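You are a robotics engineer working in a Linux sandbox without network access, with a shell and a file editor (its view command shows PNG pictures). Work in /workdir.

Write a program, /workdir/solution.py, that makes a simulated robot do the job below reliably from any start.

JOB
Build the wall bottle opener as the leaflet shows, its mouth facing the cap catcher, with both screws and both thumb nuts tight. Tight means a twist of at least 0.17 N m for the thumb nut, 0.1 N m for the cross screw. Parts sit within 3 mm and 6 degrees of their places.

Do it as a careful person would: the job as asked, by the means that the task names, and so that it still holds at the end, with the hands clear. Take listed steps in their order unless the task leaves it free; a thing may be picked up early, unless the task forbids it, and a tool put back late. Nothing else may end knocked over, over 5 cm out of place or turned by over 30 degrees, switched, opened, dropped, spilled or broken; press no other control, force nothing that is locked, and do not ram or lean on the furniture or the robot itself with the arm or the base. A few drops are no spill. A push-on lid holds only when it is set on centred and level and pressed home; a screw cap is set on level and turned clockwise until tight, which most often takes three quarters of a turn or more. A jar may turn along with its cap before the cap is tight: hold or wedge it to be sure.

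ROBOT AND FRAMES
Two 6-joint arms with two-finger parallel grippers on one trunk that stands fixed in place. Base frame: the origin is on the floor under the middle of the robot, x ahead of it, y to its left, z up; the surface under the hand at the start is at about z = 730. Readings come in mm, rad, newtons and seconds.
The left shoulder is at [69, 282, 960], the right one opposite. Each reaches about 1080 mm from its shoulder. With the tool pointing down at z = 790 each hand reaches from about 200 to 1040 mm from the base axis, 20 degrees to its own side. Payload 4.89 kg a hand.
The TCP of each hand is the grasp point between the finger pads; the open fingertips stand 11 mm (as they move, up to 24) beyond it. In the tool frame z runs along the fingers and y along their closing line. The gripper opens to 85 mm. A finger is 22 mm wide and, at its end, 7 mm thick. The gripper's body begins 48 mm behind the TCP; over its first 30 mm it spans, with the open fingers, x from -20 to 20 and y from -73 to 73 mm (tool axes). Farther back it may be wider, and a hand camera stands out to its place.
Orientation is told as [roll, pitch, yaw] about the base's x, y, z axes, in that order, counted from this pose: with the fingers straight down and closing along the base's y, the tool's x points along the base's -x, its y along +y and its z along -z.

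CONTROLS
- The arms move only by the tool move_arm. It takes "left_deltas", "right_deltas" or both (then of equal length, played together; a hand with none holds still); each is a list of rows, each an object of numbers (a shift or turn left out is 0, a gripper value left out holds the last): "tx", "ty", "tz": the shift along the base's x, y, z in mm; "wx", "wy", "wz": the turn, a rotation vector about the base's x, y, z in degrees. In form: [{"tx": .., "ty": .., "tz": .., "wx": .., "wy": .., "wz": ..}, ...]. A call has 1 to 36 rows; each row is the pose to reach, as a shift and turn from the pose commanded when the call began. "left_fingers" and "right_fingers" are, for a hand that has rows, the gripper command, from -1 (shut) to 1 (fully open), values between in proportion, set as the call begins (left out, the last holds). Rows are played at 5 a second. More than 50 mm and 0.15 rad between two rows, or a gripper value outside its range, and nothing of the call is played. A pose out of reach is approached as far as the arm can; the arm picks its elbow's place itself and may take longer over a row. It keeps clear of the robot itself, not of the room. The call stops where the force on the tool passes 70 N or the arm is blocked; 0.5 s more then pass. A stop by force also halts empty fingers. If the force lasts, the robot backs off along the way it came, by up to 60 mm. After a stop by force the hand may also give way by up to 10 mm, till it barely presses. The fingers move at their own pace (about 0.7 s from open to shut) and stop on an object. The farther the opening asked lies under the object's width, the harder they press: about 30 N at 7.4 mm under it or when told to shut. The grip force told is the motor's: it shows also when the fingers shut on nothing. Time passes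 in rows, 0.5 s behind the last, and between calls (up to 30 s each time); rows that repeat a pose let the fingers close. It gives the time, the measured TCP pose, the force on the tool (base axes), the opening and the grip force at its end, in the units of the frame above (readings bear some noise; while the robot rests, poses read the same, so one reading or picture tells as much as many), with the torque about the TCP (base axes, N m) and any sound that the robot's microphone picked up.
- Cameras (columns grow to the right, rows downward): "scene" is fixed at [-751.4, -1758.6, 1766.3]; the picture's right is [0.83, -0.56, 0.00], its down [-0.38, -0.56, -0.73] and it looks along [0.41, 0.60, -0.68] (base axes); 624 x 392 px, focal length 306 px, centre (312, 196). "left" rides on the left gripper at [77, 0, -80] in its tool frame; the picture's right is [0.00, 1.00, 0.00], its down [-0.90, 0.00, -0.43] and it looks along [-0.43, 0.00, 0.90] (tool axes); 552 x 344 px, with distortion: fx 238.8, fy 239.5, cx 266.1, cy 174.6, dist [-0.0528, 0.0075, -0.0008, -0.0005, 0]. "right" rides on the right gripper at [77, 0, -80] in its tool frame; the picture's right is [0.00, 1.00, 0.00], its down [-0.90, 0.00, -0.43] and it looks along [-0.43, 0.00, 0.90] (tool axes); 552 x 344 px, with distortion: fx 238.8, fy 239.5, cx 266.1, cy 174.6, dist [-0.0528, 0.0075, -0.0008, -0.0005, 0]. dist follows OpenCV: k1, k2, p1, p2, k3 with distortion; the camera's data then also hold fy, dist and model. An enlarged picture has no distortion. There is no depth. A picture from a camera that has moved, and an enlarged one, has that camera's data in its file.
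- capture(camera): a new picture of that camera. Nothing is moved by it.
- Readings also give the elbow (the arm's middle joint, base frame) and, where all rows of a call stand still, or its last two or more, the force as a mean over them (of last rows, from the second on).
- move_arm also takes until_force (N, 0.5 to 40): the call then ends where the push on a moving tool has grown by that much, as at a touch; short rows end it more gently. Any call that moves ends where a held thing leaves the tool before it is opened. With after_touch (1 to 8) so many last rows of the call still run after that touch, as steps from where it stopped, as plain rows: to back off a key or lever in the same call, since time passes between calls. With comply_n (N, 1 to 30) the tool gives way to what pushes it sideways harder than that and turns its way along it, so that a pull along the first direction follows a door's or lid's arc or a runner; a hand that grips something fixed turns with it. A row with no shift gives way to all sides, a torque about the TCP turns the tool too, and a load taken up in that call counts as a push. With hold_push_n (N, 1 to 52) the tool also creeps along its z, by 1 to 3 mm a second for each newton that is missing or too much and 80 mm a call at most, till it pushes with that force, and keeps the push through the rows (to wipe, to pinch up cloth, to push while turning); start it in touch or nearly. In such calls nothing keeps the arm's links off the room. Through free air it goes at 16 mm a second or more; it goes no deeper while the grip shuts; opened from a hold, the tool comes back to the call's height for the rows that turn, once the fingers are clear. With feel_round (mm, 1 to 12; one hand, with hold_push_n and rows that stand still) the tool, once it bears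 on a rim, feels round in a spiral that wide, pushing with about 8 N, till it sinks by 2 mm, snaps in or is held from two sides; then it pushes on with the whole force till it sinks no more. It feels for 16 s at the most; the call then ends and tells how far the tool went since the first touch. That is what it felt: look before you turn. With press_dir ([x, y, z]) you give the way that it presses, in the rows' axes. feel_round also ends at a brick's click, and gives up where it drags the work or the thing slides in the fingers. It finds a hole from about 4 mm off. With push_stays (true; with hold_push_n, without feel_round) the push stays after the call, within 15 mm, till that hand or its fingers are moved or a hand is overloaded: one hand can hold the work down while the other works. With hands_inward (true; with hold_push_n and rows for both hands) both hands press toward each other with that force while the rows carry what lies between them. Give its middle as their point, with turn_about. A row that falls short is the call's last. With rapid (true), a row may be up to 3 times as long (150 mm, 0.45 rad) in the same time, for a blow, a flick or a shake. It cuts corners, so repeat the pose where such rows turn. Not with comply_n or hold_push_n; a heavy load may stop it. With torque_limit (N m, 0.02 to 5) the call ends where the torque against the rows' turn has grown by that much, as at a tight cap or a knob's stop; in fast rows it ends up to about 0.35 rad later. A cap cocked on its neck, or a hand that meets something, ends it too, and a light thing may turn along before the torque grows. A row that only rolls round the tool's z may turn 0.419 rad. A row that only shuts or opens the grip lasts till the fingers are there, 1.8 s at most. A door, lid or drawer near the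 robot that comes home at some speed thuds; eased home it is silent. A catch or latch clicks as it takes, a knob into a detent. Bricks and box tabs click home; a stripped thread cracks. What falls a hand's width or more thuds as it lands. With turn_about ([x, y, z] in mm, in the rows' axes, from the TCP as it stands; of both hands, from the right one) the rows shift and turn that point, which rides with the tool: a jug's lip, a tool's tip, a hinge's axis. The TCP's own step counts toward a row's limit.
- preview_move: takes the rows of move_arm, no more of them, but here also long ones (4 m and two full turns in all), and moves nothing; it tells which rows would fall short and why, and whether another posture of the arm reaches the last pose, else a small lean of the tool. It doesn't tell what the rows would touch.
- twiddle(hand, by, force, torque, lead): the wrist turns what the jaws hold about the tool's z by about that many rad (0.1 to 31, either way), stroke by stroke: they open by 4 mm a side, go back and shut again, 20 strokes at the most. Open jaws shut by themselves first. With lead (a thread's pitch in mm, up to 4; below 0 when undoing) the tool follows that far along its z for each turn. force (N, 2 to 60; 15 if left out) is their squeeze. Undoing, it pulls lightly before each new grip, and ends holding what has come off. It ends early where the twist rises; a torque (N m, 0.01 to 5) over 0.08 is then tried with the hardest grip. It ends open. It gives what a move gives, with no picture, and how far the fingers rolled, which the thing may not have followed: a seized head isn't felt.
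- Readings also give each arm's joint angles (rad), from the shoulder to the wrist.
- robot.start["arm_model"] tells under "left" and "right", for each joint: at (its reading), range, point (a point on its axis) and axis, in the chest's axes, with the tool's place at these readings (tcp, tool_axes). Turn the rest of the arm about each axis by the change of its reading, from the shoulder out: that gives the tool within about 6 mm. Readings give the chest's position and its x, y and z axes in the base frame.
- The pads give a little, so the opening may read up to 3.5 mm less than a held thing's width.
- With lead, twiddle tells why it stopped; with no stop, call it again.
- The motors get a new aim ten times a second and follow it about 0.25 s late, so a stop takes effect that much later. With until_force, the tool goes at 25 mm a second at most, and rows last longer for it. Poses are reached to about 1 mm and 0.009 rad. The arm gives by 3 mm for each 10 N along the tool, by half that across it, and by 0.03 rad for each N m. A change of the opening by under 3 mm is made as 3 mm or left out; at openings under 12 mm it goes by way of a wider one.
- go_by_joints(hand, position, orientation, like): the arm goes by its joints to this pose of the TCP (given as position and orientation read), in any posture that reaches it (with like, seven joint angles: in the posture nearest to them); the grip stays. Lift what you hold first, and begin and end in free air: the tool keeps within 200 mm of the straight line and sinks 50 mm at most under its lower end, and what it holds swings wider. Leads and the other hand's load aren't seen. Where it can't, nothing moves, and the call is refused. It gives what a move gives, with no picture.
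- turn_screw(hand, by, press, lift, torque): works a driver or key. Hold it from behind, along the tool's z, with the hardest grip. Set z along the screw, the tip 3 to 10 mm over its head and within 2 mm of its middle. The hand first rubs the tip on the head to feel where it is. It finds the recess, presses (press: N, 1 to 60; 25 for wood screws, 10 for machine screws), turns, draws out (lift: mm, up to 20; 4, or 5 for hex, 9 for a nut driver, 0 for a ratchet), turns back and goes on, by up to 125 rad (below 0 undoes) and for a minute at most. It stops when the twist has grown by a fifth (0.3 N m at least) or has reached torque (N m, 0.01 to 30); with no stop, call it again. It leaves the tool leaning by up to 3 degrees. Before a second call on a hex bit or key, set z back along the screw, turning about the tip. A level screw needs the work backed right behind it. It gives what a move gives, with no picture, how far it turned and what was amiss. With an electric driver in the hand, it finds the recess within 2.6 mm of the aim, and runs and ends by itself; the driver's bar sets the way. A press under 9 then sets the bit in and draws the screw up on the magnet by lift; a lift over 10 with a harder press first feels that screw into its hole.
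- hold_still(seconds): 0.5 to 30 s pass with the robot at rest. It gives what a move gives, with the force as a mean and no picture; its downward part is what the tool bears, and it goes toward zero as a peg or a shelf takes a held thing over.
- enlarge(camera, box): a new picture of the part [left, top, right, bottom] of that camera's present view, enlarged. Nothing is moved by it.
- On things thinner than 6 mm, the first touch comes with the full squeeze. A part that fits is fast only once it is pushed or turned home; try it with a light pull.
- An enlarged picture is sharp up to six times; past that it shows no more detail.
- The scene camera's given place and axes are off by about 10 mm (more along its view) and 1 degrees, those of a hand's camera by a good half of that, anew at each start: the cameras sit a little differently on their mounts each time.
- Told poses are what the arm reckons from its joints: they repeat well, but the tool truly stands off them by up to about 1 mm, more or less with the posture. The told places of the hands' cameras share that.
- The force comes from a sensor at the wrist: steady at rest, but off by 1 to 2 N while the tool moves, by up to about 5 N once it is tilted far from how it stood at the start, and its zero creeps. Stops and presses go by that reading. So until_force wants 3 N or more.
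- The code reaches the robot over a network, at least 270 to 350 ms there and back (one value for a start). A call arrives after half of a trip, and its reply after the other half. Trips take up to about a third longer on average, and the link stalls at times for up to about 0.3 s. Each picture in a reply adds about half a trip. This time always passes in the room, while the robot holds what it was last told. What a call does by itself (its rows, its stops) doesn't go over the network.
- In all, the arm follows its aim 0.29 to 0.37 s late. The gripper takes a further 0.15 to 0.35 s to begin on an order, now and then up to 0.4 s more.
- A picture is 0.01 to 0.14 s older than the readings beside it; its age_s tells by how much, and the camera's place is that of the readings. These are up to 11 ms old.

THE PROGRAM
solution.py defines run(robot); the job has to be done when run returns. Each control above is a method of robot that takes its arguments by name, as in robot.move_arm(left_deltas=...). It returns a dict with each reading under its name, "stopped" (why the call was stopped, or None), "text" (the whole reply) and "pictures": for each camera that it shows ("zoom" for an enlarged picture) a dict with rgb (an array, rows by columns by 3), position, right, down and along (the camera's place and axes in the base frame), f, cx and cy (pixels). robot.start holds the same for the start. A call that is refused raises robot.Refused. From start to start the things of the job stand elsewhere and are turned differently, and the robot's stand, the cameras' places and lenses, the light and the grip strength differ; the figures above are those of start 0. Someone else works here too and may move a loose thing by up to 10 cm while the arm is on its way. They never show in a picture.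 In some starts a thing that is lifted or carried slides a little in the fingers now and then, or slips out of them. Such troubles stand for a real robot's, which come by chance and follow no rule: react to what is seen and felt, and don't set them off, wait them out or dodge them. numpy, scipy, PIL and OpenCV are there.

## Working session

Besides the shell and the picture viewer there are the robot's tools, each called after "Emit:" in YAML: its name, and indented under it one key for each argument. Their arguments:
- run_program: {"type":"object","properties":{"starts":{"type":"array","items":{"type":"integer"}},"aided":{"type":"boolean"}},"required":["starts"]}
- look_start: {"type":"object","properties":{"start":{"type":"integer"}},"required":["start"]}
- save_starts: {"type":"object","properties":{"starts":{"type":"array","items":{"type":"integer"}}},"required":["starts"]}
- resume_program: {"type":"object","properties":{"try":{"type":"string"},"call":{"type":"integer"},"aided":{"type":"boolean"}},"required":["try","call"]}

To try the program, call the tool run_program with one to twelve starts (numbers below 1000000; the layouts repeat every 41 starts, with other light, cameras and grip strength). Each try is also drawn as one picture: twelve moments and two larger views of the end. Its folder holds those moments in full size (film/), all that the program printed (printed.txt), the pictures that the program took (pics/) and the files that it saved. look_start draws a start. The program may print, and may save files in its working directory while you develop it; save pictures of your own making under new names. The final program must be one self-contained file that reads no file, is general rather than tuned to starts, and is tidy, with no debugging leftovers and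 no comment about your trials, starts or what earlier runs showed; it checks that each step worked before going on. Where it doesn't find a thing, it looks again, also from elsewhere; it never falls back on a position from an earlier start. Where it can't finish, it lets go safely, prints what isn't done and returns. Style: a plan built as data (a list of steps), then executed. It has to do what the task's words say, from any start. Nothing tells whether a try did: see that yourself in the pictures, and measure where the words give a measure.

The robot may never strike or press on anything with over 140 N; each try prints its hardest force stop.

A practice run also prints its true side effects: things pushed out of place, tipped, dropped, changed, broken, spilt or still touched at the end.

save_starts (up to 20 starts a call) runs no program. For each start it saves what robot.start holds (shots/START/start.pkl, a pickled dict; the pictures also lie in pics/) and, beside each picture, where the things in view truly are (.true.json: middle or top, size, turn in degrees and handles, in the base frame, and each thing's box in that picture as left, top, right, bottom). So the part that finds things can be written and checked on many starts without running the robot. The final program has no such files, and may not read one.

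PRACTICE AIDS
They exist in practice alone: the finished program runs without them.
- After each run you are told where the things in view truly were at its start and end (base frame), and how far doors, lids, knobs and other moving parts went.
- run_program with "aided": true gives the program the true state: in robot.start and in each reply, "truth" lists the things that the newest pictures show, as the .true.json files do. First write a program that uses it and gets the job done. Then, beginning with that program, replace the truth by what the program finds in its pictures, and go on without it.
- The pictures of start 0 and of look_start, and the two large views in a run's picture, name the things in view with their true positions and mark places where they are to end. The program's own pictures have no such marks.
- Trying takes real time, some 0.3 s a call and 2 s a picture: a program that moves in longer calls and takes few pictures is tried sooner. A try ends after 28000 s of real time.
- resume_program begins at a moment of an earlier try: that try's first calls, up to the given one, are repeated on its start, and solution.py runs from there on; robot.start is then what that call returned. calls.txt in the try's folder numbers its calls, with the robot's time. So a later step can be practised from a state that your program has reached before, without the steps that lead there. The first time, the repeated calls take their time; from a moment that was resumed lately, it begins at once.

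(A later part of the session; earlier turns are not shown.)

```bash
cd /workdir && ls -la . src dev && wc -l src/*.py dev/*.py
```

```text
.:
total 120
drwxr-xr-x 10 agent agent  4096 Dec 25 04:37 .
drwxr-xr-x 22 root  root   4096 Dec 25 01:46 ..
drwxr-xr-x  2 agent agent  4096 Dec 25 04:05 __pycache__
drwxr-xr-x  2 agent agent  4096 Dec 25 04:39 dev
drwxr-xr-x  3 agent agent  4096 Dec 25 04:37 old
drwxr-xr-x  2 agent agent  4096 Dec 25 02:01 pics
drwxr-xr-x 40 agent agent  4096 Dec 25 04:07 runs
drwxr-xr-x 46 agent agent  4096 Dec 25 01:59 shots
-rw-r--r--  1 agent agent 72161 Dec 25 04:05 solution.py
drwxr-xr-x  2 agent agent  4096 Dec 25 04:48 src
drwxr-xr-x  3 agent agent  4096 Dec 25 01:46 start0

dev:
total 11392
drwxr-xr-x  2 agent agent     4096 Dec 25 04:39 .
drwxr-xr-x 10 agent agent     4096 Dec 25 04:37 ..
-rw-r--r--  1 agent agent     2068 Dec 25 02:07 base.py
-rwxr-xr-x  1 agent agent      108 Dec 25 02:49 build.sh
-rw-r--r--  1 agent agent     2418 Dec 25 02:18 cal1.py
-rw-r--r--  1 agent agent     2083 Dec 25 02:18 cal2.py
-rw-r--r--  1 agent agent     2763 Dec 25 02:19 cal3.py
-rw-r--r--  1 agent agent     2859 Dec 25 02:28 cal8.pkl
-rw-r--r--  1 agent agent      324 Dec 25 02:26 cl.py
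-rw-r--r--  1 agent agent 11481429 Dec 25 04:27 col.pkl
-rw-r--r--  1 agent agent     2138 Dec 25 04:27 col1.py
-rw-r--r--  1 agent agent     1211 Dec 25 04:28 col2.py
-rw-r--r--  1 agent agent     1684 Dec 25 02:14 collect1.py
-rw-r--r--  1 agent agent     2861 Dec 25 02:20 collect2.py
-rw-r--r--  1 agent agent     2202 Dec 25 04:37 common.py
-rw-r--r--  1 agent agent     4760 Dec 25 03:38 devtools.py
-rw-r--r--  1 agent agent     1932 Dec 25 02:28 dims.py
-rw-r--r--  1 agent agent     1094 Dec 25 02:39 exp1.py
-rw-r--r--  1 agent agent      756 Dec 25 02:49 exp2.py
-rw-r--r--  1 agent agent     1049 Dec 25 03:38 exp3.py
-rw-r--r--  1 agent agent     1341 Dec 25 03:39 exp4.py
-rw-r--r--  1 agent agent     3169 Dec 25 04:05 exp5.py
-rw-r--r--  1 agent agent      670 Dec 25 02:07 kin.py
-rw-r--r--  1 agent agent     4093 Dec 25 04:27 lens9.pkl
-rw-r--r--  1 agent agent     7515 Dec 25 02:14 lib0.py
-rw-r--r--  1 agent agent      472 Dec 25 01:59 mont.py
-rw-r--r--  1 agent agent      582 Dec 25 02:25 mos.py
-rw-r--r--  1 agent agent      968 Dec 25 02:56 ov.py
-rw-r--r--  1 agent agent     1657 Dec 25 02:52 planall.py
-rw-r--r--  1 agent agent     1032 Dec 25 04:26 prep9.py
-rw-r--r--  1 agent agent      962 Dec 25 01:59 stats.py
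-rw-r--r--  1 agent agent     2053 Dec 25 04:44 tfind.py
-rw-r--r--  1 agent agent      576 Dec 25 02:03 tile.py
-rw-r--r--  1 agent agent    37677 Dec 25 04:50 truth9.pkl

src:
total 116
drwxr-xr-x  2 agent agent  4096 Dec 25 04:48 .
drwxr-xr-x 10 agent agent  4096 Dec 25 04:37 ..
-rw-r--r--  1 agent agent  2583 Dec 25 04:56 a_core.py
-rw-r--r--  1 agent agent  7996 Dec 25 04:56 b_arm.py
-rw-r--r--  1 agent agent 16248 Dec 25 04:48 c_view.py
-rw-r--r--  1 agent agent 15371 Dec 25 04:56 d_parts.py
-rw-r--r--  1 agent agent  9278 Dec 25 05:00 e_plan.py
-rw-r--r--  1 agent agent  6728 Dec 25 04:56 f_find.py
-rw-r--r--  1 agent agent 27232 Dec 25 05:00 g_bench.py
-rw-r--r--  1 agent agent 13356 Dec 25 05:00 h_jobs.py
   101 src/a_core.py
   152 src/b_arm.py
   315 src/c_view.py
   284 src/d_parts.py
   172 src/e_plan.py
   109 src/f_find.py
   485 src/g_bench.py
   309 src/h_jobs.py
    39 dev/base.py
    42 dev/cal1.py
    42 dev/cal2.py
    38 dev/cal3.py
     8 dev/cl.py
    34 dev/col1.py
    19 dev/col2.py
    36 dev/collect1.py
    55 dev/collect2.py
    36 dev/common.py
    93 dev/devtools.py
    27 dev/dims.py
    21 dev/exp1.py
    24 dev/exp2.py
    27 dev/exp3.py
    33 dev/exp4.py
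    66 dev/exp5.py
    14 dev/kin.py
   194 dev/lib0.py
    10 dev/mont.py
    11 dev/mos.py
    16 dev/ov.py
    26 dev/planall.py
    20 dev/prep9.py
    15 dev/stats.py
    29 dev/tfind.py
    13 dev/tile.py
  2915 total
```

```bash
cd /workdir && cat src/a_core.py src/b_arm.py
```

```text
"""Builds the wall bottle opener: opener, screws, catcher panels, slats and thumb nuts, in the leaflet's order."""
import itertools
from dataclasses import dataclass, field
from functools import cached_property

import cv2
import numpy as np
from scipy import ndimage
from scipy.spatial.transform import Rotation

# ---------------------------------------------------------------------------------------------------------------------
# Poses (4 x 4 matrices, mm and degrees)
# ---------------------------------------------------------------------------------------------------------------------

TABLE = 730.0
X, Y, Z = np.eye(3)
TOOL_DOWN = np.diag([-1.0, 1.0, -1.0])


class Setback(Exception):
    """An attempt did not work out; the step may be tried again."""


def vec(*values):
    return np.array(values, float)


def unit(v):
    return v / np.maximum(np.linalg.norm(v, axis=-1, keepdims=True), 1e-12)


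def dot(a, b):
    return (a * b).sum(-1)


def wrap(angle, period=360.0):
    return (angle + period / 2) % period - period / 2


def along(heading):
    return vec(np.cos(np.radians(heading)), np.sin(np.radians(heading)), 0)


def heading_of(v):
    return np.degrees(np.arctan2(v[1], v[0]))


def angle_between(a, b):
    return np.degrees(np.arccos(np.clip(unit(a) @ unit(b), -1, 1)))


def turn(rotvec):
    return Rotation.from_rotvec(rotvec, degrees=True).as_matrix()


def rotvec_of(R):
    return Rotation.from_matrix(R).as_rotvec(degrees=True)


def swing(a, b):
    """The least rotation that takes direction a to direction b."""
    return turn(unit(np.cross(a, b)) * angle_between(a, b))


def pose(p=(0, 0, 0), R=np.eye(3)):
    T = np.eye(4)
    T[:3, :3], T[:3, 3] = R, p
    return T


def flat(x, y, z, yaw=0.0):
    return pose((x, y, z), turn(Z * yaw))


def inv(T):
    return pose(-T[:3, :3].T @ T[:3, 3], T[:3, :3].T)


def apply(T, points):
    return np.asarray(points, float) @ T[:3, :3].T + T[:3, 3]


def shifted(T, shift):
    """A pose, or a stack of them, moved by a shift or by a stack of shifts."""
    change = np.zeros(np.shape(shift)[:-1] + (4, 4))
    change[..., :3, 3] = shift
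    return T + change


def yaw_of(T):
    return heading_of(T[:3, 0])


def tool_axes(yaw=0.0, lean=0.0, toward=0.0):
    """Fingers down and turned by yaw, then leaned so that they point toward a heading."""
    return turn(-lean * along(toward + 90)) @ turn(Z * yaw) @ TOOL_DOWN


def gap(A, B):
    """The distance and the angle between two poses."""
    return np.linalg.norm(A[:3, 3] - B[:3, 3]), np.linalg.norm(rotvec_of(A[:3, :3] @ B[:3, :3].T))


# ---------------------------------------------------------------------------------------------------------------------
# Arms
# ---------------------------------------------------------------------------------------------------------------------

UPPER_ARM, FOREARM, WRIST_SIDE, WRIST_LINK, WRIST_TO_TCP = 425.0, 392.0, 134.0, 100.0, 242.0
MAX_OPENING = 85.0
CAMERA_MOUNT = pose((77, 0, -80), np.column_stack([Y, unit(vec(-0.9027, 0, -0.4303)), unit(vec(-0.4303, 0, 0.9027))]))


def fingertip(opening):
    """How far the fingertips stand beyond the TCP."""
    return np.interp(opening, [0, 12, 25, 42, 64, 85], [24.3, 24.2, 23.5, 21.6, 17.4, 11.0])


class Hand:
    """One arm with its gripper and camera."""

    def __init__(self, robot, side):
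        self.robot, self.side = robot, side
        self.sign = 1 if side == "left" else -1
        self.base = np.array(robot.start["chest position"]) + robot.start["arm_model"][side]["point"][0]
        self.lens_error, self.offset, self.table_colour = np.eye(4), np.zeros(3), None
        self.load = None
        self.read(robot.start)
        self.aim = self.pose

    def read(self, reply):
        self.reply = reply
        R = Rotation.from_euler("xyz", reply[self.side + "_orientation"]).as_matrix() @ TOOL_DOWN
        self.pose = pose(reply[self.side + "_position"] - self.offset, R)
        self.force = np.array(reply.get(self.side + "_mean force", reply[self.side + "_wrist_force"]))
        self.opening = reply[self.side + "_opening"]
        self.squeeze = reply[self.side + "_gripper_force"]
        return reply

    def wrist(self, T):
        """For tool poses: the wrist's middle, the way that the arm heads, and the link that leads to the wrist."""
        middle = T[..., :3, 3] - WRIST_TO_TCP * T[..., :3, 2]
        x, y, _ = np.moveaxis(middle - self.base, -1, 0)
        heading = np.arctan2(y, x) + self.sign * np.arcsin(WRIST_SIDE / np.maximum(np.hypot(x, y), WRIST_SIDE))
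        ahead = np.stack([np.cos(heading), np.sin(heading), 0 * heading], -1)
        return middle, ahead, unit(np.cross(T[..., :3, 2], np.cross(Z, ahead)))

    def roll(self, T):
        link = self.wrist(T)[2]
        return np.degrees(np.arctan2(-dot(T[..., :3, 1], link), -dot(T[..., :3, 0], link)))

    def heading(self, point):
        """The yaw at which the wrist is not rolled, with the fingers down at a point."""
        return heading_of(self.wrist(pose(point, TOOL_DOWN))[1])

    def reaches(self, T, spare=0.0):
        middle, ahead, link = self.wrist(T)
        forearm_end = middle - WRIST_LINK * link - self.base
        stretch = np.hypot(dot(forearm_end, ahead), forearm_end[..., 2])
        bend = np.degrees(np.arctan2(link[..., 2], dot(link, ahead)))
        return ((270 + spare < stretch) & (stretch < UPPER_ARM + FOREARM - 6 - spare) & (-60 < bend) & (bend < 100)
                & (np.abs(dot(T[..., :3, 2], np.cross(Z, ahead))) < 0.95) & (np.abs(self.roll(T)) < 170 - spare / 2))

    def between(self, A, B, step=45.0, angle_step=8.0):
        """Poses from A to B on a straight line; the hand rolls the way that its wrist allows."""
        lean = rotvec_of(swing(A[:3, 2], B[:3, 2]))
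        twist = rotvec_of((turn(lean) @ A[:3, :3]).T @ B[:3, :3])[2]
        shift = B[:3, 3] - A[:3, 3]
        untwisted = pose(B[:3, 3], turn(lean) @ A[:3, :3])
        roll = self.roll(A) + wrap(self.roll(untwisted) - self.roll(A))
        twist -= 360 * round((self.roll(B) - (roll - twist)) / 360)
        count = max(1, int(np.ceil(max(np.linalg.norm(shift) / step, np.hypot(np.linalg.norm(lean), twist) / angle_step))))
        return [pose(A[:3, 3] + s * shift, turn(s * lean) @ A[:3, :3] @ turn(Z * s * twist))
                for s in np.arange(1, count + 1) / count]

    def play(self, poses, opening=None, pressing=False, **options):
        """One call of move_arm through these poses. A hand that falls short of them aims from where it is, unless it is
        meant to be pressing on something."""
        rows = [dict(zip(("tx", "ty", "tz", "wx", "wy", "wz"),
                         map(float, np.r_[T[:3, 3] - self.aim[:3, 3], rotvec_of(T[:3, :3] @ self.aim[:3, :3].T)])))
                for T in poses]
        options[self.side + "_deltas"] = rows
        if opening is not None:
            options[self.side + "_fingers"] = float(np.clip(2 * opening / MAX_OPENING - 1, -1, 1))
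        reply = self.read(self.robot.move_arm(**options))
        DEV.call(self, options, reply)  # DEV
        distance, angle = gap(self.pose, poses[-1])
        self.aim = self.pose if reply["stopped"] or not pressing and (distance > 1.5 or angle > 1) else poses[-1]
        if self.load and "left the tool" in (reply["stopped"] or ""):
            self.lose()
        return reply

    def lose(self):
        load, self.load = self.load, None
        load.thing.pose, load.thing.lost = self.pose @ load.held, True
        raise Setback(f"the {load.thing.kind.name} slipped out of the fingers")

    def follow(self, path, opening=None):
        """Follows poses through free air, and checks that the hand got there."""
        while path:
            count = next((i for i, T in enumerate(path[:36]) if gap(T, self.aim)[1] > 160), 36)
            end = path[:count][-1]
            reply = self.play(path[:count], opening)
            if not reply["stopped"] and 1.5 < gap(self.pose, end)[0] < 15:
                reply = self.play(self.between(self.aim, end, 10))
            distance, angle = gap(self.pose, end)
            if reply["stopped"] or distance > 4 or angle > 3:
                raise Setback(f"the {self.side} hand fell short by {distance:.0f} mm ({reply['stopped']})")
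            path, opening = path[count:], None

    def move(self, goal, opening=None, step=25.0):
        self.follow(self.between(self.aim, goal, step), opening)

    def settle(self, goal):
        """Moves to a pose close by, and aims off once if the hand misses it sideways."""
        self.move(goal)
        miss = (goal[:3, 3] - self.pose[:3, 3]) * vec(1, 1, 0)
        if np.linalg.norm(miss) > 0.65:
            self.play([shifted(self.aim, 0.7 * miss)])

    def wiggle(self, width, twist):
        """Presses down lightly and circles outward, so that the load drops into a hole close by."""
        start, k = self.pose, np.arange(26)
        shifts = [width * min(0.3 + i / 25, 1) * along(55 * i) - Z * min(0.5 + i / 10, 1.4) for i in k]
        path = [pose(start[:3, 3] + shift, turn(Z * twist * np.sin(0.65 * i)) @ start[:3, :3]) for i, shift in zip(k, shifts)]
        self.play(path + [shifted(start, -Z * 1.4)], pressing=True)

    def feel(self, shift, force=4.0, step=4.0):
        """Moves by a shift or till it touches something, and tells whether it did."""
        return bool(self.play(self.between(self.aim, shifted(self.aim, shift), step), until_force=force)["stopped"])

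    def fingers(self, opening):
        self.play([self.aim], opening, pressing=True)

    def use(self, skill, **arguments):
        reply = self.read(getattr(self.robot, skill)(hand=self.side, **arguments))
        self.aim = self.pose
        return reply

    def look(self, point=None, span=None):
        """An enlarged picture that shows a span of mm round a point, or all that the fingers leave free."""
        box = vec(106, 4, 426, 204)
        if point is not None:
            lens = self.robot.start["pictures"][self.side]
            size = vec(*lens["rgb"].shape[1::-1])
            p = apply(inv(self.pose @ CAMERA_MOUNT @ self.lens_error), point)
            half = size * np.clip(span * lens["f"] / p[2] / size[1], 1 / 6, 1) / 2
            middle = np.clip(lens["f"] * p[:2] / p[2] + (lens["cx"], lens["cy"]), half, size - half)
            box = np.r_[middle - half, middle + half]
        reply = self.robot.enlarge(camera=self.side, box=[int(v) for v in box])
        view = View(reply["pictures"]["zoom"], self)
        self.pose = view.tool
        DEV.picture(self, reply)  # DEV
        return view
```

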